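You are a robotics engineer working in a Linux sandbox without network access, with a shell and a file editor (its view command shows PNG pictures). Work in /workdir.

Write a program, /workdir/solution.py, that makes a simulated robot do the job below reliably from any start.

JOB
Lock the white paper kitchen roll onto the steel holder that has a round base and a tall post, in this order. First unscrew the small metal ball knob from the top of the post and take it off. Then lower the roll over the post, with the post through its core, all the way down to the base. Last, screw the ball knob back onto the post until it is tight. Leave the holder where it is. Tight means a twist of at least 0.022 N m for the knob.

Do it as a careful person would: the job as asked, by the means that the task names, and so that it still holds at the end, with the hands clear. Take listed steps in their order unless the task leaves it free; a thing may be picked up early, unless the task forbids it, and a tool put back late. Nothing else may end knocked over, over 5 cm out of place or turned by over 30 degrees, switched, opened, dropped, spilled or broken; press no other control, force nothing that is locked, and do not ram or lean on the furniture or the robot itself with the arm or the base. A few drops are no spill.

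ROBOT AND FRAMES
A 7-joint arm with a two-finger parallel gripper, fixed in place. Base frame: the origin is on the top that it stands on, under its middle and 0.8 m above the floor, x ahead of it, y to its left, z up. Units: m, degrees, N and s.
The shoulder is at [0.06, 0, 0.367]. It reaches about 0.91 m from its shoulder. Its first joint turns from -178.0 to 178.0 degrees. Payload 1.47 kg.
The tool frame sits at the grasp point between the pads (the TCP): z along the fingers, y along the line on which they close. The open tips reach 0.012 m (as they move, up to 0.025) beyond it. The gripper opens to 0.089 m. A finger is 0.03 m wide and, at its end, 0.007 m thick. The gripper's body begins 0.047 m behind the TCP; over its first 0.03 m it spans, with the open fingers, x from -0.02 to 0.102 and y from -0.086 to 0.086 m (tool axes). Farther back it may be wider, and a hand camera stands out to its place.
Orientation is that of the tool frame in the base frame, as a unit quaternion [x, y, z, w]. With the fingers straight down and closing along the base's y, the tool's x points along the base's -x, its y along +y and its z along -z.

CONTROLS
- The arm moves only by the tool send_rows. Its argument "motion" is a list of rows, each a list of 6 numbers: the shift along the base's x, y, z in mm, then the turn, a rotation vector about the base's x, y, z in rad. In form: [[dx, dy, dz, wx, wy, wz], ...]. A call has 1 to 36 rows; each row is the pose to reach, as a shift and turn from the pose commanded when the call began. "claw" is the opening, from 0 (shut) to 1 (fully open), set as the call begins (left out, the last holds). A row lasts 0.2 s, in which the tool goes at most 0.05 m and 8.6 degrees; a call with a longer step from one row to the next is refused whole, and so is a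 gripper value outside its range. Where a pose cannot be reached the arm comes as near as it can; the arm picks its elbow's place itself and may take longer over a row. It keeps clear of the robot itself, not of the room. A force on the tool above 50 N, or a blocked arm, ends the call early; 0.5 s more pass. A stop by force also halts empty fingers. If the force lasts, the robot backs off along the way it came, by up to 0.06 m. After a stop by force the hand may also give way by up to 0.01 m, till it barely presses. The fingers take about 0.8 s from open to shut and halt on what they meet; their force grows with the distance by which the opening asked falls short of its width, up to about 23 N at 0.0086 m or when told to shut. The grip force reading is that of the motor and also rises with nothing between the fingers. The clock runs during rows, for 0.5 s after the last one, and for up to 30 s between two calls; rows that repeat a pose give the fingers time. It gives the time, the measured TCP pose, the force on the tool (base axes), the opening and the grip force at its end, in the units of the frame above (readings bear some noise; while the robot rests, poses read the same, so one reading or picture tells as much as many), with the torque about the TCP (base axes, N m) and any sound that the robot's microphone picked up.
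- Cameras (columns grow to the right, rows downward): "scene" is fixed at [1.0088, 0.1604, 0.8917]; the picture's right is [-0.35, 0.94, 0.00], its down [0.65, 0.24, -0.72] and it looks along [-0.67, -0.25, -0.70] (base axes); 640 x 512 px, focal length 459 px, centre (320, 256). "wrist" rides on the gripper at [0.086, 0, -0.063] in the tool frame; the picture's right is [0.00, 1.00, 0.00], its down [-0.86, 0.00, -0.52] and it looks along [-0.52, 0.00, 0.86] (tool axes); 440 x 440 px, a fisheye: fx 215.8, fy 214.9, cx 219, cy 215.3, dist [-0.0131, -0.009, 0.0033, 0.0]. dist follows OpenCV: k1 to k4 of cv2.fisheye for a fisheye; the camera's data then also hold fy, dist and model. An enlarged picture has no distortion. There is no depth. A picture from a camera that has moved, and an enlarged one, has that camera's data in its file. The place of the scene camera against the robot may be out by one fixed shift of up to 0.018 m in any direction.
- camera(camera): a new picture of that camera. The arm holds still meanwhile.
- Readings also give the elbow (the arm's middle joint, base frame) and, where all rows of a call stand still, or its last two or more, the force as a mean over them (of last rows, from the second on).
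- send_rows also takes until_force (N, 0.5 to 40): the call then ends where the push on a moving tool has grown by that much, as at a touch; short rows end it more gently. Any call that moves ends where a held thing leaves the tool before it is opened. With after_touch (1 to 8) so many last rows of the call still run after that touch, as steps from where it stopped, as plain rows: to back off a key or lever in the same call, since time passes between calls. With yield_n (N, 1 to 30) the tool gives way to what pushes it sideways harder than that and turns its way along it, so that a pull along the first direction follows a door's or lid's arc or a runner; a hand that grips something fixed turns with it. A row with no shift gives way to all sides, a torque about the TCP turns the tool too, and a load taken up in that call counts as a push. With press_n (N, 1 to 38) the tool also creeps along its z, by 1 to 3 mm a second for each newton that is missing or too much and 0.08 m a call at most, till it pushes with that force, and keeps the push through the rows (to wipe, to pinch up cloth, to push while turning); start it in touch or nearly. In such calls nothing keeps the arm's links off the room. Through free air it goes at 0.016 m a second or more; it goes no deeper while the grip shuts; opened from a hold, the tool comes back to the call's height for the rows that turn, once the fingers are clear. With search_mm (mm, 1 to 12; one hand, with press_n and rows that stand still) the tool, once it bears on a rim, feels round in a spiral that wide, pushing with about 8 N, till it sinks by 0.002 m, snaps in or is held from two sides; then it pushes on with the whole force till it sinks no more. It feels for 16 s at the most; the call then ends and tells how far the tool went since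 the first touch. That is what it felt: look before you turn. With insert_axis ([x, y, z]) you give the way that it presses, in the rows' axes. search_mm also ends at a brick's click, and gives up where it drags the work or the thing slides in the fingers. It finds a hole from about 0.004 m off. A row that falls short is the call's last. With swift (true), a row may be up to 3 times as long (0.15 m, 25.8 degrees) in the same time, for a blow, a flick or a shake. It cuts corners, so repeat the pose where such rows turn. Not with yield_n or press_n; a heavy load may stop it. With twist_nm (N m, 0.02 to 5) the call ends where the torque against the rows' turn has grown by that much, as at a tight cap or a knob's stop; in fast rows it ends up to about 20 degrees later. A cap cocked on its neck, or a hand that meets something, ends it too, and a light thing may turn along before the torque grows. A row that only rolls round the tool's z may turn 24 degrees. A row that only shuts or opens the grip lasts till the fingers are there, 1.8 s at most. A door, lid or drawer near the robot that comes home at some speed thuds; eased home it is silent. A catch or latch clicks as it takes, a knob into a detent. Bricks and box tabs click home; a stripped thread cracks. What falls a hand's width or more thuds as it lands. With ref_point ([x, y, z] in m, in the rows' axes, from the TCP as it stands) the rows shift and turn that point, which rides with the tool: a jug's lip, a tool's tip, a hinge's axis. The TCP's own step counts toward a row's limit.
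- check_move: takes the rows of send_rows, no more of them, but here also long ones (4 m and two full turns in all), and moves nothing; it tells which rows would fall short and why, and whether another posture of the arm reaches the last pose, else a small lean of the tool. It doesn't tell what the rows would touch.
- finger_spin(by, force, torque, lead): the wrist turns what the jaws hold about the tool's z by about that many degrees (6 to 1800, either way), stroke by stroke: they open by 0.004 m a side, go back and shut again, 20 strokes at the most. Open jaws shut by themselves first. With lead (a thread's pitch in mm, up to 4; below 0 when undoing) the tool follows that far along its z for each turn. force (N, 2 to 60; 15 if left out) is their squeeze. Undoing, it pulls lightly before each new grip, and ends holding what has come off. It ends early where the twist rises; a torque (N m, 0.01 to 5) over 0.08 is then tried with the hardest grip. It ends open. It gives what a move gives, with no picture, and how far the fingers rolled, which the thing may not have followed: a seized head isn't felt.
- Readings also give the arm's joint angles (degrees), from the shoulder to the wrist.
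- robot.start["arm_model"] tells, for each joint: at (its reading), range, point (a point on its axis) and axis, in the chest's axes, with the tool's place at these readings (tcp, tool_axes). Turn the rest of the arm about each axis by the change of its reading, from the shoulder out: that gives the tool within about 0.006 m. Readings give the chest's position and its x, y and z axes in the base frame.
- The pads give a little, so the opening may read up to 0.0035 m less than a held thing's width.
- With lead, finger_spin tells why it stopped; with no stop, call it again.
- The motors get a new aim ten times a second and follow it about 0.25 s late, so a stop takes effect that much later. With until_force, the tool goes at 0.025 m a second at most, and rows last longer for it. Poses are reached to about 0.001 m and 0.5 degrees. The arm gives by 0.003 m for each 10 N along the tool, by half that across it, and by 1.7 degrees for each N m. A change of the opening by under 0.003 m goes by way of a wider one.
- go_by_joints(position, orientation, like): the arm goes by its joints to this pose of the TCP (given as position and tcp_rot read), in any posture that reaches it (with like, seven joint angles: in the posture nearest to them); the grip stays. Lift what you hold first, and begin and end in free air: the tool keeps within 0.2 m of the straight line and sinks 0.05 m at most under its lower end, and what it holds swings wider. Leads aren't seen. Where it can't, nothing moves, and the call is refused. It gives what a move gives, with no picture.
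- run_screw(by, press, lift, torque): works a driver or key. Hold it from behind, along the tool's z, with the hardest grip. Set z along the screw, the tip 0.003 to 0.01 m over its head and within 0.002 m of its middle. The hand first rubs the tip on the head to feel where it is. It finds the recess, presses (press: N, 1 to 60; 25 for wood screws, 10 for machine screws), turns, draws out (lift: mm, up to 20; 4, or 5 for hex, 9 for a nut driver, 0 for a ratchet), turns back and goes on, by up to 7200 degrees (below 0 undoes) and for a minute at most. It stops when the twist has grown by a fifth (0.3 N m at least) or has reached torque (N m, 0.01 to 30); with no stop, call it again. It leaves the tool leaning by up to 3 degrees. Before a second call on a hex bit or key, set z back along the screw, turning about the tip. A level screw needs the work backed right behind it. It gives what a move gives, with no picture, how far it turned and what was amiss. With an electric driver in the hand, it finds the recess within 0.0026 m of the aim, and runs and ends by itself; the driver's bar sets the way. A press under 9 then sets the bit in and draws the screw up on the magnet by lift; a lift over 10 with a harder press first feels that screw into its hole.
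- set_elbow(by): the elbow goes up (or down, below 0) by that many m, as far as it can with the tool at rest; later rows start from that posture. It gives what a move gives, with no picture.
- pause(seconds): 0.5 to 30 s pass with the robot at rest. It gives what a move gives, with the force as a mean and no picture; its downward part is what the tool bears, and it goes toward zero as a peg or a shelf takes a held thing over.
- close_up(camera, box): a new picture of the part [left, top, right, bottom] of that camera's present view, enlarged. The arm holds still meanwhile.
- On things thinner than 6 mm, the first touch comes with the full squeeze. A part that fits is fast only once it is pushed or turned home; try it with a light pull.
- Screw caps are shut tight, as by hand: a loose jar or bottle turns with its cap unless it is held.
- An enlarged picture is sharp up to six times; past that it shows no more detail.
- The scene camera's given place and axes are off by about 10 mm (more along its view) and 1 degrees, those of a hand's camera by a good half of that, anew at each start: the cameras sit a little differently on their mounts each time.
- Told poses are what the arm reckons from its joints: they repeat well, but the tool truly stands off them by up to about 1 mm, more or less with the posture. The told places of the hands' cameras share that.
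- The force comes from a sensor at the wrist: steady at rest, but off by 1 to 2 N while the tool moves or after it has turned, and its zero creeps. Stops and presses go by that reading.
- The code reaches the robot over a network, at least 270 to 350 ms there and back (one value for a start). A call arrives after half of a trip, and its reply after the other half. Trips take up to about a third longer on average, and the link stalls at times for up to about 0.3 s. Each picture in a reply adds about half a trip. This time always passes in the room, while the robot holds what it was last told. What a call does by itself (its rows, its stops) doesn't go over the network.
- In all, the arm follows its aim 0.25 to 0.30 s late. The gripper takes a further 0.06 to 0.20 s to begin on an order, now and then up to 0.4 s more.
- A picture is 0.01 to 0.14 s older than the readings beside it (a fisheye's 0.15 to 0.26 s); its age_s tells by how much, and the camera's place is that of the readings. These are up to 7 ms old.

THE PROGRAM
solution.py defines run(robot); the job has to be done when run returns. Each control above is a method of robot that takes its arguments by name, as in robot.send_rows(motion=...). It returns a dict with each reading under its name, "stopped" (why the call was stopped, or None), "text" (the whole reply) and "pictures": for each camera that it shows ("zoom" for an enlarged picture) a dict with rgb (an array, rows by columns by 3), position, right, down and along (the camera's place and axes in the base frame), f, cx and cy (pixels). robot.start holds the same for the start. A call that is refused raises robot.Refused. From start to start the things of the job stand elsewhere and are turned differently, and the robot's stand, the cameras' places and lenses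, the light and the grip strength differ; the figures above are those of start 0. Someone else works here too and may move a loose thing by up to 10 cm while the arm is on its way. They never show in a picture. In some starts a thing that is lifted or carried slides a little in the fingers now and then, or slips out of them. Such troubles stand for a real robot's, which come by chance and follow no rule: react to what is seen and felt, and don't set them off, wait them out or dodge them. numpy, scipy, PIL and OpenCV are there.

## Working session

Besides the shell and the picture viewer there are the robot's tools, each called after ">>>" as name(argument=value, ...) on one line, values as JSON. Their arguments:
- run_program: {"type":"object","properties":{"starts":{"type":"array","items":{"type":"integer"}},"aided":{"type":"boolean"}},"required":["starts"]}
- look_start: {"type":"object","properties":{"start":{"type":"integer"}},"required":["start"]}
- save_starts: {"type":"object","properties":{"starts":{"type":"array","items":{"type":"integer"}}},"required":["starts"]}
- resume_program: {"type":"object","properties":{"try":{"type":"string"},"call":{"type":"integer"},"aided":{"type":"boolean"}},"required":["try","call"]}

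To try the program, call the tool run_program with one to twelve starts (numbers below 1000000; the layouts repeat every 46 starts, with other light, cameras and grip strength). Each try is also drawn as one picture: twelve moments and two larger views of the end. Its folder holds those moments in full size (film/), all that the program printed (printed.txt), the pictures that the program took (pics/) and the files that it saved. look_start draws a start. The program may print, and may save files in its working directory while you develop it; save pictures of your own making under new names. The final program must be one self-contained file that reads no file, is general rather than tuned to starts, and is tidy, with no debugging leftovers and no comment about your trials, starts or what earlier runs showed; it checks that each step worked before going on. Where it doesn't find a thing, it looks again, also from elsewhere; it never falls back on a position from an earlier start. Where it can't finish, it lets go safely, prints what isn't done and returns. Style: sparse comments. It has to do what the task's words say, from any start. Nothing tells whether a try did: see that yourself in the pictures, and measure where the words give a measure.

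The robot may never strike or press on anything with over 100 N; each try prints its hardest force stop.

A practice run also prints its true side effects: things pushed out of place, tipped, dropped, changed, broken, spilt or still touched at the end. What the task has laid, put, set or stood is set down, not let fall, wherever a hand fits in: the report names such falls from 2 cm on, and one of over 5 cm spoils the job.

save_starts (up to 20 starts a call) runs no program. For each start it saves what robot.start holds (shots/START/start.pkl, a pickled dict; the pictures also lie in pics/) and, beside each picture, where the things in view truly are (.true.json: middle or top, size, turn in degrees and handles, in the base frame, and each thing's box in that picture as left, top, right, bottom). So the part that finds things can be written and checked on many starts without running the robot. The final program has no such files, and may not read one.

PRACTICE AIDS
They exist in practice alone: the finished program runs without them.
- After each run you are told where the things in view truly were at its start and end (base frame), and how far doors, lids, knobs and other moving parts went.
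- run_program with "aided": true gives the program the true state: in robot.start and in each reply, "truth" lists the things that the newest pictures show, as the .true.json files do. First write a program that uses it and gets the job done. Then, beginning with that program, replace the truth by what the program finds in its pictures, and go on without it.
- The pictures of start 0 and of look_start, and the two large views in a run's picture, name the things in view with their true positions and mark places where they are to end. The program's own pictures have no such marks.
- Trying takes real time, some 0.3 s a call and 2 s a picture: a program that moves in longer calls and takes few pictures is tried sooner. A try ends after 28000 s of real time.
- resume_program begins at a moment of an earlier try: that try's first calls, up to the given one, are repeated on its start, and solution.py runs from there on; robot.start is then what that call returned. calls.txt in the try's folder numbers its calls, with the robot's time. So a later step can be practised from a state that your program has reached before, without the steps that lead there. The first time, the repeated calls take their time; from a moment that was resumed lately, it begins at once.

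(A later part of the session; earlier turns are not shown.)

```bash
cd /workdir && f(){ grep -vE "^(  File|    [a-z~^]|Traceback|pick_out)" | sed -E "s/\('stand[^)]*\), //; s/, \('knob.*//; s/ J \[/ J[/; s/stopped in row/stop/; s/: the (force|torque).* as much +//" | cut -c1-200; }; awk '/^CASE/{n++} n==1' runs/028_start2/log.txt | f | tail -22; echo; awk '/^CASE/{n++} n==1' runs/028_start4/log.txt | f | tail -24; echo;  awk '/^CASE/{n++} n==5' runs/028_start4/log.txt | f | tail -9
```

```text
approach 2 2.7195 0.09
    (np.float64(59.72177630044564), array([-0.596, -1.051,  0.   ])) [0.3451 0.1301 0.0538]
  . 82.7 [0.3021, 0.1407, 0.4004] J[29, -39, 1, 139, 0, 81, 59] F [0.1, -0.1, -0.4] T -0.01 op 0.0595    
check would fall short: row 2 (row 2: the arm would meet the robot's body; short by 0.009 m and 0.0 degrees; another posture of the arm reaches the last pos
approach 1 2.7656 0.0189
    (np.float64(-3.389441901743055), array([ 0.6122, -1.0417,  0.    ])) [0.3191 0.1219 0.0536]
  . 85.2 [0.2766, 0.11, 0.4] J[26, -48, 0, 143, 0, 84, -4] F [0.2, 0.1, -0.1] T -0.02 op 0.0595    
check would fall short: row 1, 2, 3 (row 1: joint 4 at its end (1 is at the shoulder); short by 0.0 m and 18.0 degrees; no clear posture reaches the last po
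  . 88.0 [0.2764, 0.11, 0.3995] J[26, -48, 0, 144, 0, 84, -4] F [0.24, 0.05, -0.32] T -0.01 op 0.0883    
approach 2 0.2781 0.047
    (np.float64(13.906987318656263), array([ 0., -0.,  0.])) [0.4337 0.0956 0.0644]
  . 89.9 [0.4342, 0.0956, 0.3995] J[-10, -19, 21, 123, 7, 75, 8] F [0.3, 0.0, -0.3] T -0.02 op 0.0883    
check every row is in reach
  . 91.5 [0.4334, 0.0953, 0.4005] J[-10, -20, 20, 124, 7, 75, 7] F [0.2, 0.1, -0.3] T -0.02 op 0.0883    
  . 99.6 [0.4326, 0.0957, 0.2224] J[-9, -8, 23, 144, 5, 43, 10] F [0.1, 0.0, 0.0] T 0.01 op 0.0883    
  . 105.2 [0.4345, 0.0957, 0.1102] J[-7, 12, 20, 146, -11, 23, 22] F [0.1, 0.1, 0.0] T 0.0 op 0.0883    
  . 109.3 [0.4341, 0.0958, 0.0816] J[-5, 18, 16, 145, -16, 18, 26] F [-0.7, -0.2, 0.4] T -0.01 op 0.0888 stop 16[('roll', [0.435, 0.096, 0.05], 90, -89.0)
  . 111.5 [0.4396, 0.099, 0.083] J[-2, 18, 15, 144, -15, 19, 34] F [-0.3, -0.7, 0.6] T 0.1 op 0.0888 stop 5: the torque grew by the amount asked; the c   [('roll', [0.436, 0.098, 0.049], 90, -90.0)
  . 114.6 [0.4397, 0.0995, 0.123] J[-5, 10, 18, 145, -8, 26, 29] F [-0.1, 0.0, -0.1] T 0.0 op 0.0883    
  . 118.5 [0.4391, 0.0989, 0.4006] J[-5, -18, 17, 122, 5, 75, 18] F [0.1, 0.0, -0.4] T 0.0 op 0.0883    
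  . 121.5 [0.4334, 0.0959, 0.4001] J[38, -20, -20, 123, -7, 75, -84] F [0.2, 0.1, 0.0] T 0.0 op 0.0883    
fallen roll 0.7201 [0.4344 0.0965 0.0498] [-0.9999 -0.0083  0.0061] ([0.436, 0.097, 0.05], 90, -89.0)

check would fall short: row 1, 2, 3 (row 1: the arm would meet the robot's body; short by 0.0 m and 9.0 degrees; no clear posture reaches the last pose from
approach 2 2.7501 0.1191
    (np.float64(73.47760124212493), array([-0.701, -0.983,  0.   ])) [0.2762 0.1215 0.0541]
  . 99.3 [0.2345, 0.1366, 0.4] J[36, -52, 2, 145, 1, 87, 72] F [-0.4, -0.3, 0.3] T 0.01 op 0.0596    
check would fall short: row 2, 3 (row 2: the arm would meet the robot's body; short by 0.059 m and 0.0 degrees; no clear posture reaches the last pose from 
approach 1 3.1499 0.146
    (np.float64(-141.93108632951277), array([ 0.7177,  1.0064, -0.    ])) [0.4454 0.0345 0.051 ]
  . 104.9 [0.4871, 0.0188, 0.4004] J[29, -11, -25, 115, -4, 75, -138] F [0.6, -0.2, 0.7] T 0.0 op 0.0599    
check every row is in reach
  . 111.2 [0.4873, 0.0199, 0.3998] J[-1, 46, -23, 58, 42, 147, -154] F [0.0, -1.9, 1.3] T -0.24 op 0.0596    
  . 119.4 [0.487, 0.0198, 0.2214] J[2, 57, -23, 68, 37, 128, -167] F [-0.6, -0.3, 0.2] T -0.08 op 0.0596    
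  . 127.1 [0.4871, 0.0185, 0.0583] J[-1, 77, -20, 58, 39, 118, -170] F [0.0, 0.2, -0.4] T 0.02 op 0.0596    
  . 129.4 [0.487, 0.0186, 0.0584] J[-1, 77, -20, 58, 39, 118, -170] F [0.2, 0.34, -0.28] T 0.06 op 0.0655    
fallen near 0.6321 [0.3628 0.0756 0.0534] [ 0.995  -0.0995 -0.0012] yaw 30 ([0.361, 0.076, 0.05], 90, 84.0)
  . 131.6 [0.4885, 0.0171, 0.0643] J[-1, 76, -20, 59, 39, 118, -170] F [0.3, 0.3, -0.3] T 0.06 op 0.0655    
  . 133.1 [0.489, 0.016, 0.0642] J[-1, 76, -20, 58, 39, 118, -170] F [0.1, 0.2, -0.2] T 0.02 op 0.0659    
  . 137.5 [0.4479, 0.0318, 0.0559] J[0, 68, -15, 76, 34, 108, -172] F [0.8, 0.0, -0.6] T 0.0 op 0.0659    
  . 140.1 [0.4474, 0.0307, 0.0566] J[0, 68, -15, 75, 33, 109, -172] F [1.35, -2.41, 0.68] T 0.55 op 0.0522    
  . 142.6 [0.4481, 0.0318, 0.0559] J[0, 67, -15, 76, 34, 108, -172] F [0.54, -0.41, 0.1] T 0.03 op 0.0659    
  . 145.3 [0.488, 0.0167, 0.0647] J[-5, 75, -13, 59, 34, 116, -167] F [0.3, 0.4, -0.3] T 0.07 op 0.0659    
  . 149.8 [0.4869, 0.0192, 0.4] J[-6, 44, -15, 58, 39, 144, -150] F [0.4, 0.0, 0.0] T 0.04 op 0.0659    
  . 153.7 [0.4873, 0.0195, 0.3999] J[16, -10, -12, 116, -2, 74, -140] F [1.3, 1.9, -0.9] T 0.02 op 0.0659    
  . 156.0 [0.3606, 0.0775, 0.3998] J[33, -34, -14, 135, -8, 79, -81] F [1.1, 1.4, -1.0] T 0.03 op 0.0659    
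fallen roll 0.7357 [0.3522 0.0807 0.0504] [-0.9925  0.122   0.01  ] ([0.353, 0.08, 0.05], 90, 83.0)

  . 476.5 [0.3591, 0.1055, 0.4004] J[-2, -34, 17, 134, 9, 79, 4] F [0.3, -0.2, -0.3] T 0.01 op 0.0888    
  . 484.6 [0.3594, 0.1065, 0.2211] J[-1, -22, 22, 156, 11, 45, 5] F [0.1, 0.2, -0.3] T 0.0 op 0.0888    
  . 490.2 [0.3587, 0.1062, 0.112] J[-5, 1, 24, 160, -2, 18, 15] F [0.1, 0.4, 0.3] T 0.0 op 0.0888    
  . 494.2 [0.3592, 0.1057, 0.0852] J[-3, 9, 20, 160, -13, 13, 23] F [-0.4, -0.1, 0.3] T 0.0 op 0.0888 stop 16[('roll', [0.36, 0.105, 0.051], 90, -84.0)
  . 496.6 [0.3674, 0.1128, 0.0863] J[1, 9, 17, 157, -12, 14, 38] F [0.4, -0.1, 0.3] T 0.06 op 0.0888 stop 8: the torque grew by the amount asked; the c   [('roll', [0.362, 0.112, 0.049], 90, 93.0)
  . 499.8 [0.367, 0.1131, 0.1267] J[0, -1, 21, 158, 0, 23, 29] F [0.1, 0.2, 0.1] T 0.0 op 0.0888    
  . 503.7 [0.3663, 0.1128, 0.3996] J[2, -31, 14, 132, 7, 78, 22] F [0.3, 0.3, 0.0] T -0.01 op 0.0888    
  . 506.8 [0.3591, 0.1056, 0.3993] J[43, -34, -18, 134, -10, 79, -80] F [0.9, -0.3, 0.3] T 0.0 op 0.0888    
fallen roll 0.7974 [0.3607 0.1114 0.0509] [0.999  0.0445 0.0037] ([0.362, 0.111, 0.05], 90, -88.0)
```

```bash
cd /workdir && ls && wc -l parts/*.py && cat parts/job.py
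```

```text
__pycache__
a.png
build.py
dev.py
ed.py
ex
exp.py
keep.pkl
knobs.pkl
kp.pkl
kr.pkl
lie1.pkl
lie2.pkl
lie3.pkl
lie4.pkl
lie5.pkl
lie6.pkl
mont.py
mounts.pkl
off.py
old
parts
pics
pr.sh
runs
shots
sm.sh
solution.py
start0
t1.py
t10.py
t10m.py
t11.py
t12.py
t13.py
t14.py
t15.py
t16.py
t17.py
t18.py
t19.py
t2.py
t20.py
t21.py
t22.py
t23.py
t24.py
t25.py
t26.py
t27.py
t28.py
t29.py
t3.py
t30.py
t31.py
t32.py
t4.py
t5.py
t6.py
t7.py
t8.py
t9.py
tab.py
tip.pkl
   43 parts/dev.py
  701 parts/job.py
  315 parts/motion.py
   34 parts/things.py
  342 parts/vision.py
 1435 total


def knob_rest(axis):
    """The height of the knob's middle over what it rests on."""
    return KNOB.middle if axis[2] else KNOB.r.max()


def knob_tcp(middle, rest, R):
    """The place of a hand round the knob, with the fingertips just clear of what it rests on."""
    along = R.apply(UP)
    cos, sin = -along[2], np.hypot(*along[:2])
    return middle - along * (0.002 + (KNOB_GRIP - 0.002) * cos + 0.015 * sin - rest) / cos


def tipping(axis, R):
    """The pitch of the hand at which a knob gripped like this would be upright."""
    x, _, z = R.inv().apply(axis)
    return np.degrees(np.arctan2(x + 1e-9, -z))


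class Job:
    def __init__(self, robot):
        self.robot = robot
        self.arm = Arm(robot)
        self.eyes = Eyes(self.arm)
        self.views = []
        self.post = self.roll = None
        self.knob = None  # its place while it is off the post
        self.fallen = False
        self.landmarks = [HOLDER]  # what shows where the post is
        self.turns = 0.0

    # Finding things

    def roll_twist(self, p):
        return 0 if apart(p, self.arm.hub) < 0.27 else -90

    def hints(self, shape, last):
        """Places worth a look, as (place, span, twist): where it last was, what the scene camera shows, all round."""
        arm = self.arm
        if last is not None:
            yield from ((last, 0.16, self.roll_twist(last)), (last, 0.45, -90), (last, 0.45, 90))
        hub = at(arm.hub, 0)
        found = search(self.eyes.scene(), shape, hub, 0.92, 0.004, blur=1.2, keep=3, gap=0.1,
                       where=lambda p: abs(arm.polar(p)[0]) < 125 and apart(p, hub) > 0.12)
        note("scene", [(round(s, 2), f) for s, f in found])  #dev
        yield from ((foot, 0.16, self.roll_twist(foot)) for score, foot in found if score > 0.33)
        for bearing in sorted(range(-100, 101, 40), key=lambda b: abs(b - arm.polar(arm.p)[0])):
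            for radius in (0.33, 0.68):
                yield arm.place(bearing, radius, 0), 0.3, -90

    def find(self, shape, last=None):
        """Go above the holder or the roll: its place and its axis."""
        name, least = ("roll", 0.55) if shape is ROLL else ("holder", 0.42)
        for hint, span, twist in self.hints(shape, last):
            for _ in range(3):
                with suppress(NoRoom):
                    self.arm.travel(hint, twist)
                self.views.append(self.eyes.look())
                score, foot = self.eyes.pick_out(self.eyes.view, shape, at(hint, 0), span, depth=0.015)
                place, axis = at(foot, 0), UP
                if shape is ROLL and score < least:
                    score, place, axis = max((score, place, axis), self.eyes.fallen_roll(hint, span), key=first)
                if score < 0.8 * least:
                    break
                if score > least and apart(place, hint) < 0.08:
                    return place, axis
                if apart(place, hint) < 0.03:
                    twist = 0 if twist else -90
                hint, span = at(place, 0), 0.08
        raise Trouble(f"the {name} was not found")

    def calibrate(self):
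        """See the post from three sides: that gives its place and how the hand's camera really sits."""
        arm, eyes = self.arm, self.eyes
        p = arm.above(self.post, HOVER)
        arm.arc(p, arm.hand(p, -90))
        sightings = []
        for turn in (0, 90, 90):
            if turn:
                arm.roll(turn)
            self.views.append(eyes.look())
            score, foot = eyes.pick_out(eyes.view, HOLDER, self.post, 0.03, depth=0.015)
            if score < 0.33:
                return False
            foot, axis, _ = fit([eyes.view], HOLDER, foot, tilt=1)
            for shape, z, depth, doubt in ((KNOB, SEAT, 0.012, 0.0012), (BASE, 0.0, 0.02, 0.005)):
                score, seen, view = eyes.measure(shape, foot + z * axis, 0.006, depth)
                if score > 0.4:
                    sightings.append((view, seen, z + shape.middle, doubt))
        if len(sightings) < 5:
            return False
        mount, post, worst = solve_mount(sightings, self.post)
        note("mount", mount, "post", post, "worst", worst, "err", truth_gap("stand", post))  #dev
        if worst > 4:
            return False
        eyes.mount, self.post = mount, post
        for view in self.views:
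            view.aim(mount)
        return True

    def survey(self):
        arm = self.arm
        arm.jaws(JAWS)
        for _ in range(4):
            self.post = self.find(HOLDER, self.post)[0]
            if self.calibrate():
                break
        else:
            raise Trouble("the holder could not be measured")
        self.roll = self.find(ROLL)[0]
        bearing, radius = arm.polar(self.post)
        for more in (0.15, 0.3, -0.15):
            if self.parking(size=0.06):
                break
            arm.travel(arm.place(bearing, radius + more, 0), 90)
            self.views.append(self.eyes.look())
            arm.roll(-180)
            self.views.append(self.eyes.look())

    def over_post(self, twist):
        """Hover over the post, following it if it has been moved. Gives the height of the knob if that is on it."""
        arm, eyes = self.arm, self.eyes
        for attempt, landmark in enumerate([None, None] + 2 * self.landmarks):
            if landmark:
                self.post = at(self.find(landmark, self.post)[0], 0)
            p = at(self.post, HOVER)
            if apart(arm.p, p) > 0.05:
                arm.travel(p, twist)
            arm.arc(p, arm.hand(p, twist + 60 * (attempt % 2)), jaws=None if arm.holding else JAWS)
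            eyes.look()
            span = 0.016 if attempt else 0.008
            knob = stud = (0.0,)
            if not arm.holding:
                knob = eyes.measure(KNOB, at(self.post, SEAT + 0.004), span, 0.01)
            if knob[0] < 0.6:
                stud = eyes.measure(STUD, self.post, span, 0.003)
            if knob[0] > max(stud[0], 0.45):
                height = knob[1][2] - KNOB.middle
                height = SEAT if height < SEAT + 0.003 else height
                seen = at(slide(knob[2], knob[1], height + KNOB.middle), 0)
                note("on post", height, seen - self.post, truth_gap("stand", seen))  #dev
                if apart(seen, self.post) > 0.0012:
                    self.post = seen
                return height
            if stud[0] > 0.4:
                note("stud off", at(slide(stud[2], stud[1], STUD.middle), 0) - self.post, truth_gap("stand", slide(stud[2], stud[1], STUD.middle)))  #dev
                self.post = at(slide(stud[2], stud[1], STUD.middle), 0)
                return None
        raise Trouble("the top of the post was not seen")

    # Going down among the things

    def pillars(self, girth=0.006):
        post = [(self.post, girth, STUD_TOP)]
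        return post if self.fallen else post + [(self.roll, ROLL_RADIUS, ROLL_HEIGHT + BASE_TOP)]

    def bare_spots(self, size, shun):
        """(cost, place) with so much bare table round it, and away from the (place, distance) in shun."""
        points, room = bare_table(self.views)
        radius = apart(points, self.arm.hub)
        margin = np.min([room - size, radius - 0.24, 0.68 - radius] + [apart(points, p) - d for p, d in shun], 0)
        cost = 0.8 * apart(points, self.post) - 20 * np.minimum(margin, 0.07)
        spots = []
        while len(spots) < 16 and (margin > 0).any():
            best = np.argmin(np.where(margin > 0, cost, np.inf))
            spots.append((cost[best], points[best]))
            margin[apart(points, points[best]) < 0.04] = -1
        return spots

    def approach(self, plans):
        """Go to the first point of the cheapest (cost, R, way) that the hand fits along; gives R and the way."""
        arm, eyes = self.arm, self.eyes

        def room(R, way):
            return arm.gap(way, R, self.pillars()[:1 if way[-1][2] > ROLL_HEIGHT else 2])

        plans = [(cost, R, [arm.above(way[0], TRAVEL if self.fallen else HOVER)] + way)
                 for cost, R, way in plans if all(arm.reaches(p, R) for p in way)]
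        for _ in range(10):
            gaps = [room(R, way) for _, R, way in plans]
            if max(gaps, default=0) <= 0:
                break
            costs = [plan[0] + np.interp(gap, (0, 1e-4, 0.012, 0.03), (1e3, 1.7, 0.3, 0)) for plan, gap in zip(plans, gaps)]
            note("approach", len(plans), min(costs), gaps[np.argmin(costs)])  #dev
            _, R, way = plans.pop(np.argmin(costs))
            note("   ", arm.split(way[0], R), way[-1])  #dev
            arm.travel(way[0], np.clip(arm.split(way[0], R)[0], -170, 170))
            if not self.fallen:
                score, foot = eyes.pick_out(eyes.look(), ROLL, self.roll, 0.13)
                self.roll = at(foot, 0) if score > 0.5 else self.roll
            if room(R, way) > 0 and arm.can_go([(p, R) for p in way]):
                arm.line(way[0], R, spin=3.0)
                arm.trail = [(way[0], R), (way[1], R)]
                if not arm.feel(way[1], R, force=5):
                    return R, way[1:]
        raise NoRoom("there is no room for the hand")

    # The knob

    def close_on_knob(self, p, R):
        arm = self.arm
        arm.line(p - R.apply([0, 0, 0.04]), R, step=0.015, hold=4, jaws=0.05)
        if not arm.feel(p, R, step=0.004, force=4):
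            arm.settle(p, R)
        elif np.linalg.norm(p - arm.p) < 0.007:
            arm.line(arm.p + 0.001 * UP)
        else:
            return False
        return arm.grip("knob", 0.021, 0.037)

    def unscrew(self, height):
        arm = self.arm
        if not self.close_on_knob(at(self.post, height + KNOB_GRIP), arm.hand(self.post, 0)):
            return False
        arm.holding = None
        for force in (15, 15, 15, 15, 15, 25, 40):
            reply = self.robot.finger_spin(by=-1800, lead=-THREAD_MM, force=force)
            if self.landmarks == [HOLDER]:
                self.turns += abs(reply["fingers rolled"])
            if "come off" in arm.read(reply):
                break
        else:
            raise Trouble("the knob does not come off")
        note("turns", self.turns)  #dev
        self.knob = self.post = at(arm.p, 0)
        if self.landmarks == [HOLDER]:
            self.landmarks = [BARE_HOLDER, HOLDER]
        if not arm.grip("knob", 0.026, 0.037):
            return False
        if arm.feel(arm.p + 0.012 * UP, step=0.002):
            arm.release(0.05)
            return False
        return True

    def resting(self, middle, axis, doubt):
        """The knob's middle, put right if it is about as high as the table, the base or the roll would have it."""
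        level = BASE_TOP if apart(middle, self.post) < 0.071 else 0.0
        z = knob_rest(axis) + level + ROLL_HEIGHT * (middle[2] > 0.2)
        return slide(self.eyes.view, middle, z) if abs(middle[2] - z) < doubt else middle

    def knob_hints(self):
        """Where the knob was last, then ever wider round it, then all that again from another side."""
        last = at(self.knob, 0)
        hints = [last, *(last + 0.19 * compass(6))]
        if apart(last, self.roll) < 0.12:
            hints.insert(1, at(self.roll, ROLL_HEIGHT))
        if apart(last, self.post) < 0.3:
            hints += list(self.post + 0.1 * compass(3))
        for side in (0, 180):
            for hint in hints + list(last + 0.4 * compass(12)):
                bearing, radius = self.arm.polar(hint)
                if abs(bearing) < 115 and 0.1 + 0.002 * max(bearing - 40, 0) < radius < 0.92:
                    yield hint, np.clip(wrap(self.arm.facing(hint, hint - self.post) + side), -120, 120)

    def knob_sightings(self):
        """Look round for the knob; gives (middle, axis) of what looks like it."""
        arm, eyes = self.arm, self.eyes
        for hint, twist in self.knob_hints():
            with suppress(NoRoom):
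                arm.travel(hint, twist)
            stud = unit(at(self.post, STUD_TOP) - eyes.look().eye)
            balls = [p for p in eyes.shiny_balls(hint, 0.045 if hint[2] else 0.15)
                     if np.linalg.norm(unit(p - eyes.view.eye) - stud) > 0.03]
            seen = sorted((eyes.knob_pose(p, 0.005) for p in balls[:4]), key=first, reverse=True)
            yield from [(self.resting(middle, axis, 0.1 - 0.4 * hint[2]), axis) for score, middle, axis in seen if score > 0.5]

    def knob_grips(self, middle, axis, blocked):
        """Plans to grip a loose knob; those cost least that soonest have it square in the fingers."""
        arm = self.arm
        twists = list(range(-150, 151, 30)) + ([] if axis[2] else [arm.facing(middle, s * axis) for s in (1, -1)])
        plans = []
        for twist in np.clip(twists, -170, 170):
            for pitch in (0, -12, PITCHES[0], 20, 35):
                R = arm.hand(middle, twist, pitch)
                tipped = tipping(axis, R)
                cost = (1.2 * (abs(tipped) > 3) + abs(tipped - np.clip(tipped, *PITCHES)) / 60
                        + 3 * abs(R.inv().apply(axis)[1]) + abs(pitch) / 200 + abs(twist) / 1000
                        + 3 * sum(R.inv().apply(jaw_line)[1] ** 6 for jaw_line in blocked))
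                p = knob_tcp(middle, knob_rest(axis), R)
                plans.append((cost, R, [p - R.apply([0, 0, 0.06]), p]))
        return plans

    def grip_sighting(self, middle, axis):
        """Check a sighting from nearby and grip it; gives how the knob is tipped in the fingers, or None."""
        blocked = []
        for _ in range(7):
            self.knob = at(middle, 0)
            R, _ = self.approach(self.knob_grips(middle, axis, blocked))
            self.eyes.look()
            score, seen, seen_axis = self.eyes.knob_pose(middle, 0.012)
            if score < 0.5:
                break
            seen = self.resting(seen, seen_axis, 0.005)
            note("knob err", seen - TRUTH["knob"]["centre"] if TRUTH else "")  #dev
            agrees = seen_axis @ axis > 0.95 and np.linalg.norm(seen - middle) < 0.012
            middle, axis = seen, seen_axis
            if agrees:
                if self.close_on_knob(knob_tcp(middle, knob_rest(axis), R), R):
                    return tipping(axis, R)
                blocked.append(R.apply([0, 1, 0]))
        return None

    def take_knob(self):
        """Grip the knob, on the post or off it; gives how it is tipped in the fingers, or None."""
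< truncated lines 377-460 >
... False

    def tighten(self):
        """Spin the knob most of the way down, then turn slowly so that the holder is not dragged round."""
        arm = self.arm
        arm.holding = None
        left = min(self.turns, 2400) - 550
        while left > 30:
            reply = self.robot.finger_spin(by=min(left, 1800), lead=THREAD_MM, torque=0.05)
            left -= max(abs(reply["fingers rolled"]), 100)
            if arm.read(reply):
                break
        for _ in range(16):
            arm.release(0.042)
            arm.roll(-60 - arm.twist)
            arm.settle(at(self.post, SEAT + KNOB_GRIP + 0.0008), arm.hand(self.post, -60))
            if not arm.grip("knob", 0.026, 0.037):
                break
            stop = None
            while arm.twist < 60 and arm.roll(70 - arm.twist, spin=3.6, twist_nm=0.07):
                note("twist stop", arm.twist)  #dev
                if stop is not None and arm.twist - stop < 15:
                    arm.release(0.05)
                    return True
                stop = arm.twist
        arm.release(0.05)
        return False

    def screw_on(self):
        arm = self.arm
        if not self.seat_knob():
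            self.park()
            return False
        arm.line(at(arm.p, HOVER), step=0.01)
        height = self.over_post(0)
        if height is None or not self.close_on_knob(at(self.post, height + KNOB_GRIP), arm.hand(self.post, 0)):
            return False
        tight = self.tighten()
        arm.line(at(arm.p, HOVER), step=0.01)
        return tight and self.over_post(0) == SEAT

    # The roll

    def wall_grip(self, foot):
        """The pose that pinches the roll's wall, one finger in the core; the hand leans if it is far."""
        arm = self.arm
        for twist in (self.roll_twist(foot), -90, 0, 90, -45, 45, -135, 135):
            upright = arm.hand(foot, twist)
            for lean in range(46):
                sine = np.sin(np.radians(lean))
                p = foot + ROLL_HEIGHT * UP - upright.apply(WALL_GRIP + [0, 0.002 + 0.01 * sine, -0.02 * sine])
                R = arm.leaning(foot, lean) * upright
                way = [p - R.apply([0, 0, 0.05]), p]
                if all(arm.reaches(q, R) for q in way):
                    if arm.gap(way, R, self.pillars()[:1]) > 0.002:
                        return p, R
                    break
        raise Trouble("the roll is out of reach")

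    def pick_roll(self):
        arm, eyes = self.arm, self.eyes
        p, R = self.wall_grip(self.roll)
        arm.arc(p - R.apply([0, 0, 0.05]), R, jaws=0.066)
        score, foot = eyes.pick_out(eyes.look(), ROLL, self.roll, 0.02)
        if score < 0.5:
            return False
        level = BASE_TOP if apart(foot, self.post) < 0.08 else 0.0
        foot = at(fit([eyes.view], ROLL, at(foot, level), shift=(0.01, 0.01, 0.001))[0], level)
        self.roll = at(foot, 0)
        note("roll err", truth_gap("roll", foot), foot)  #dev
        p, R = self.wall_grip(foot)
        back = R.apply([0, 0, -0.05])
        arm.settle(p + back, R)
        gripped = not arm.feel(p, R, force=4) and arm.grip("roll", 0.022, 0.04)
        arm.line(arm.p + (0.4 if gripped else 1) * back, step=0.005)
        return gripped

    def roll_pose(self, foot, twist, held):
        """The pose that has the held roll's foot there, as upright as the arm's reach allows."""
        offset, axis = held
        R = self.arm.hand(foot, twist)
        upright = lean_to(UP, R.apply(axis)) * R
        for lean in np.arange(0, 50, 0.5):
            R = self.arm.leaning(foot, lean) * upright
            if self.arm.reaches(foot - R.apply(offset), R):
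                break
        return foot - R.apply(offset), R

    def carry_roll(self, goal, held):
        """Bring the roll's foot to goal, high enough to clear the post before it gets near."""
        arm = self.arm
        start = arm.p + arm.R.apply(held[0])
        start[2] = max(start[2], 0.08)
        twist = arm.split(start, arm.R)[0]
        arm.arc(*self.roll_pose(start, twist, held), step=0.015, spin=2.5)
        a = np.r_[arm.polar(start), twist]
        d = np.r_[arm.polar(goal), self.roll_twist(self.post)] - a
        way = np.hypot(np.radians(d[0]) * max(a[1], a[1] + d[1]), d[1])
        climb = goal[2] - start[2]
        ramp = np.clip(way - 0.11, 0, 0.25)
        steep = np.hypot(ramp, climb) + 1e-6
        length = steep + way - ramp
        poses = []
        for t in eased(max(length / 0.022, length / (way + 1e-3) * max(abs(d[0]), abs(d[0] - d[2])) / 6)):
            up = min(t * length / steep, 1)
            c = a + d * (up * ramp + max(t * length - steep, 0)) / (way + 1e-9)
            poses.append(self.roll_pose(arm.place(c[0], c[1], start[2] + up * climb), c[2], held))
        arm.send(poses)

    def held_roll(self, held):
        """The roll's foot and axis in the tool's axes. The grip presses it oval, and it may hang askew."""
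        arm = self.arm
        view = self.eyes.view.squeezed(arm.p + arm.R.apply([0, -0.007, 0]), [1.02, 0.85, 1])
        fits = []
        for askew in (0, -7, 7, -14, 14, -21, 21):
            R = arm.R * Rot.from_euler("y", askew, degrees=True)
            fits += [fit([view], HELD_ROLL, arm.p + R.apply(HANGING[0] + [0, 0, slid]), R.apply(HANGING[1]),
                         shift=[0.005] * 3, tilt=2, reach=14) for slid in (0, 0.006, 0.012)]
        foot, axis, share = max(fits, key=lambda one: one[2])
        note("held roll", share, arm.R.inv().apply(foot - arm.p), arm.R.inv().apply(axis), "mid", arm.R.inv().apply(foot + 0.1125 * axis - arm.p), "true", truth_tool("roll", arm, 0))  #dev
        return (arm.R.inv().apply(foot - arm.p), arm.R.inv().apply(axis)) if share > 0.4 else held

    def follow_holder(self, held):
        """Check the post's place by its base; if the roll hides that, draw it aside and look again."""
        arm, eyes = self.arm, self.eyes
        for aside in (None, [-0.12, 0, 0], [-0.12, 0.1, 0], [-0.12, -0.1, 0]):
            if aside:
                self.carry_roll(at(self.post + arm.R.apply(aside), STUD_TOP + 0.02), held)
                eyes.look()
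                score, foot = eyes.pick_out(eyes.close_up(self.post, 0.2), BASE, self.post, 0.12)
            else:
                score, foot = eyes.pick_out(eyes.view, BASE, self.post, 0.01)
            if score > (0.45 if aside else 0.3):
                _, middle, view = eyes.measure(BASE, at(foot, 0), 0.006, 0.0)
                seen = at(slide(view, middle, BASE.middle), 0)
                note("base off", seen - self.post)  #dev
                if apart(seen, self.post) > 0.004:
                    self.post = seen
                return
        raise Trouble("the holder is no longer to be seen")

    def lower_roll(self):
        arm = self.arm
        held = HANGING
        clear = STUD_TOP + 0.02

        def pose(z):
            return self.roll_pose(at(aim, z), self.roll_twist(self.post), held)

        def down(top, bottom, step):
            return [pose(z) for z in np.linspace(top, bottom, int((top - bottom) / step) + 2)[1:]]

        self.carry_roll(at(self.post, clear), held)
        for nudge in ((0, 0), (0, 0), (1, 0), (-1, 0), (0, 1), (0, -1)):
            self.eyes.look()
            held = self.held_roll(held)
            self.follow_holder(held)
            aim = self.post + arm.R.apply(np.r_[nudge, 0]) * [0.005, 0.005, 0]
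            arm.arc(*pose(STUD_TOP + 0.008), step=0.015, spin=3)
            if not arm.send(down(STUD_TOP + 0.008, SEAT - 0.015, 0.002), until_force=3):
                break
            note("blocked at entry")  #dev
            arm.line(*pose(clear), step=0.01)
        else:
            raise Trouble("the roll's core did not go over the post")
        self.landmarks = [ROLL, BARE_HOLDER]
        arm.send(down(SEAT - 0.015, 0.10, 0.005), until_force=4)

        # Make way for the post beside the finger in the core, then go on till the roll or the hand meets the holder.
        aside = arm.R.apply([0, -1, 0]) * [1, 1, 0]
        aim = self.post + 0.0045 * aside
        arm.feel(*pose(0.085), force=4)
        arm.feel(*pose(0.04), force=4)
        arm.feel(*pose(BASE_TOP - 0.004), step=0.0012)
        left = (arm.p + arm.R.apply(held[0]))[2] - BASE_TOP
        note("left to fall", left)  #dev
        if left > 0.04:
            raise Trouble("the roll sticks on the post")
        arm.line(arm.p + 0.001 * UP)
        arm.holding = None
        arm.line(arm.p + 0.003 * aside, step=0.001, hold=4, jaws=arm.opening + 0.008)
        arm.line(at(arm.p, HOVER), step=0.008)
        self.roll = self.post

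    def roll_is_on(self):
        """Whether the roll stands on the base with the post in its core."""
        eyes = self.eyes
        self.over_post(self.roll_twist(self.post))
        score, foot = eyes.pick_out(eyes.view, ROLL, at(self.post, BASE_TOP), 0.02)
        foot = fit([eyes.view], ROLL, foot)[0]
        note("roll on?", score, foot - self.post)  #dev
        return score > 0.45 and apart(foot, self.post) < 0.017 and abs(foot[2] - BASE_TOP) < 0.008

    def end_grip(self, middle, out, yaw):
        """The hand's orientation and way to pinch the wall at the fallen roll's end that faces out."""
        arm = self.arm
        end = middle + ROLL.middle * out
        R = arm.hand(end, wrap(arm.facing(end, -out) + yaw), min(70 - np.degrees(np.arcsin(out[2])), 74))
        depth = 0.013 + 0.02 * max(R.inv().apply(-out)[1], 0)
        p = end - depth * out - R.apply([0, 0.036, 0.0085])
        return R, [p + 0.045 * unit(out - R.apply(UP)), p]

    def pick_fallen_roll(self, middle, axis):
        """Pinch the wall at one end and raise that end till the roll hangs from the fingers."""
        arm, eyes = self.arm, self.eyes
        choices = [(out, yaw) for out in (axis, -axis) for yaw in (0, -10, 10, -20, 20, -30, 30)]
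        grips = [self.end_grip(middle, *choice) for choice in choices]
        try:
            R, _ = self.approach([(abs(yaw) / 12 + abs(arm.split(middle, R)[0]) / 200, R, way)
                                  for (_, yaw), (R, way) in zip(choices, grips)])
        except NoRoom:
            self.swing_fallen_roll(middle, axis)
            return False
        out, yaw = next(choice for choice, grip in zip(choices, grips) if grip[0] is R)
        arm.jaws(0.066)
        view = eyes.look()
        foot = snap(view, ROLL, middle - ROLL.middle * out, out, 0.015, 0.01)[1]
        score, middle, out = refine(view, ROLL, foot, out, shift=[0.006] * 3, tilt=4, reach=6)
        note("fallen near", score, middle, out, "yaw", yaw, true_pose("roll"))  #dev
        if score < 0.5:
            return False
        R, way = self.end_grip(middle, out, yaw)
        arm.settle(way[0], R)
        arm.feel(way[1], R, step=0.003, force=4)
        if np.linalg.norm(way[1] - arm.p) > 0.006 or not arm.grip("roll", 0.022, 0.042):
            arm.line(way[0], R, step=0.006)
            return False

        arm.trail, self.fallen = [], False
        self.roll = at(middle + 0.5 * ROLL.middle * out, 0)
        p, upright = self.roll_pose(at(self.roll, 0.08), np.clip(arm.split(arm.p, R)[0], -170, 170), HANGING)
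        turn = (upright * arm.R.inv()).as_rotvec()
        arm.send([(arm.p + (p - arm.p) * [t * t, t * t, t],
                   Rot.from_rotvec(turn * max(1 - np.arccos(min(t, 1)) / np.radians(70), 0.2 * t)) * arm.R)
                  for t in np.sin(np.array(eased(30)) * np.pi / 2)])
        return True

    def swing_fallen_roll(self, middle, axis):
        """Straddle the fallen roll with open jaws and slide it round, so that an end comes within reach."""
        arm = self.arm
        arm.jaws(JAWS)
        twists = [np.clip(arm.facing(middle, side * axis), -130, 130) for side in (1, -1)]
        R, way = self.approach([(abs(twist) / 50, arm.hand(middle, twist), [middle + 0.06 * UP, middle + 0.015 * UP])
                                for twist in twists])
        shift = 0.03 * unit(at(middle, 0) - self.post) * (apart(middle, self.post) < 0.2)

        def merit(turn):
            body = middle + shift + np.outer(np.linspace(-0.11, 0.11, 9), turn.apply(axis))
            return min(apart(body, self.post).min(), 0.13) - 0.03 * abs(turn.apply(axis) @ arm.outward(middle))

        if arm.feel(way[1], R, step=0.002, force=4):
            turn = max((Rot.from_euler("z", angle, degrees=True) for angle in (45, -45)), key=merit)
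            arm.line(arm.p + shift, turn * R, step=0.002, spin=2.5, twist_nm=0.3)
            arm.line(arm.p + 0.04 * UP, step=0.004)
            arm.trail = [(arm.above(arm.p, TRAVEL), arm.R)]

    def put_roll_on(self):
        for _ in range(14):
            try:
                place, axis = self.find(ROLL, self.roll)
                self.roll, self.fallen = at(place, 0), axis[2] < 0.7
                if self.fallen:
                    held = self.pick_fallen_roll(place, axis)
                else:
                    held = apart(place, self.post) > 0.025 and self.pick_roll()
                if held:
                    self.lower_roll()
                if not self.fallen and apart(self.roll, self.post) < 0.025 and self.roll_is_on():
                    self.landmarks = [ROLL]
                    return
            except Lost as lost:
                print(f"Looking for the roll: {lost}.")
                note("LOST", lost.place)  #dev
                self.roll = lost.place
            self.arm.rise()
        raise Trouble("the roll did not get onto the post")

    def let_go(self):
        """Set down what is still held, and take the hand away."""
        arm = self.arm
        if arm.holding == "knob":
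            self.park()
        elif arm.holding:
            foot = arm.p + arm.R.apply(HANGING[0])
            arm.line(*self.roll_pose(at(foot, STUD_TOP + 0.02), arm.split(foot, arm.R)[0], HANGING), step=0.01)
            self.carry_roll(at(self.roll, STUD_TOP + 0.02), HANGING)
            arm.feel(*self.roll_pose(at(self.roll, -0.003), self.roll_twist(self.post), HANGING))
            arm.release(0.045)
        arm.rise()


def run(robot):
    note_start(robot)  #dev
    job = Job(robot)
    steps = [(job.survey, "finding the holder and the roll"),
             (lambda: job.with_knob(job.park), "taking the knob off"),
             (job.put_roll_on, "lowering the roll over the post"),
             (lambda: job.with_knob(job.screw_on), "screwing the knob back on tight")]
    steps = dev_resume(job, steps)  #dev
    for done, (step, _) in enumerate(steps):
        try:
            dev_step(job, _)  #dev
            step()
        except (Trouble, robot.Refused) as why:
            note_trace()  #dev
            print(f"Not done: {'; '.join(name for _, name in steps[done:])} ({why}).")
            break
    else:
        print("Done: the roll is on the holder and the knob is tight.")
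    try:
        job.let_go()
    except (Trouble, robot.Refused) as why:
        print(f"The hand could not be taken clear ({why}).")
```

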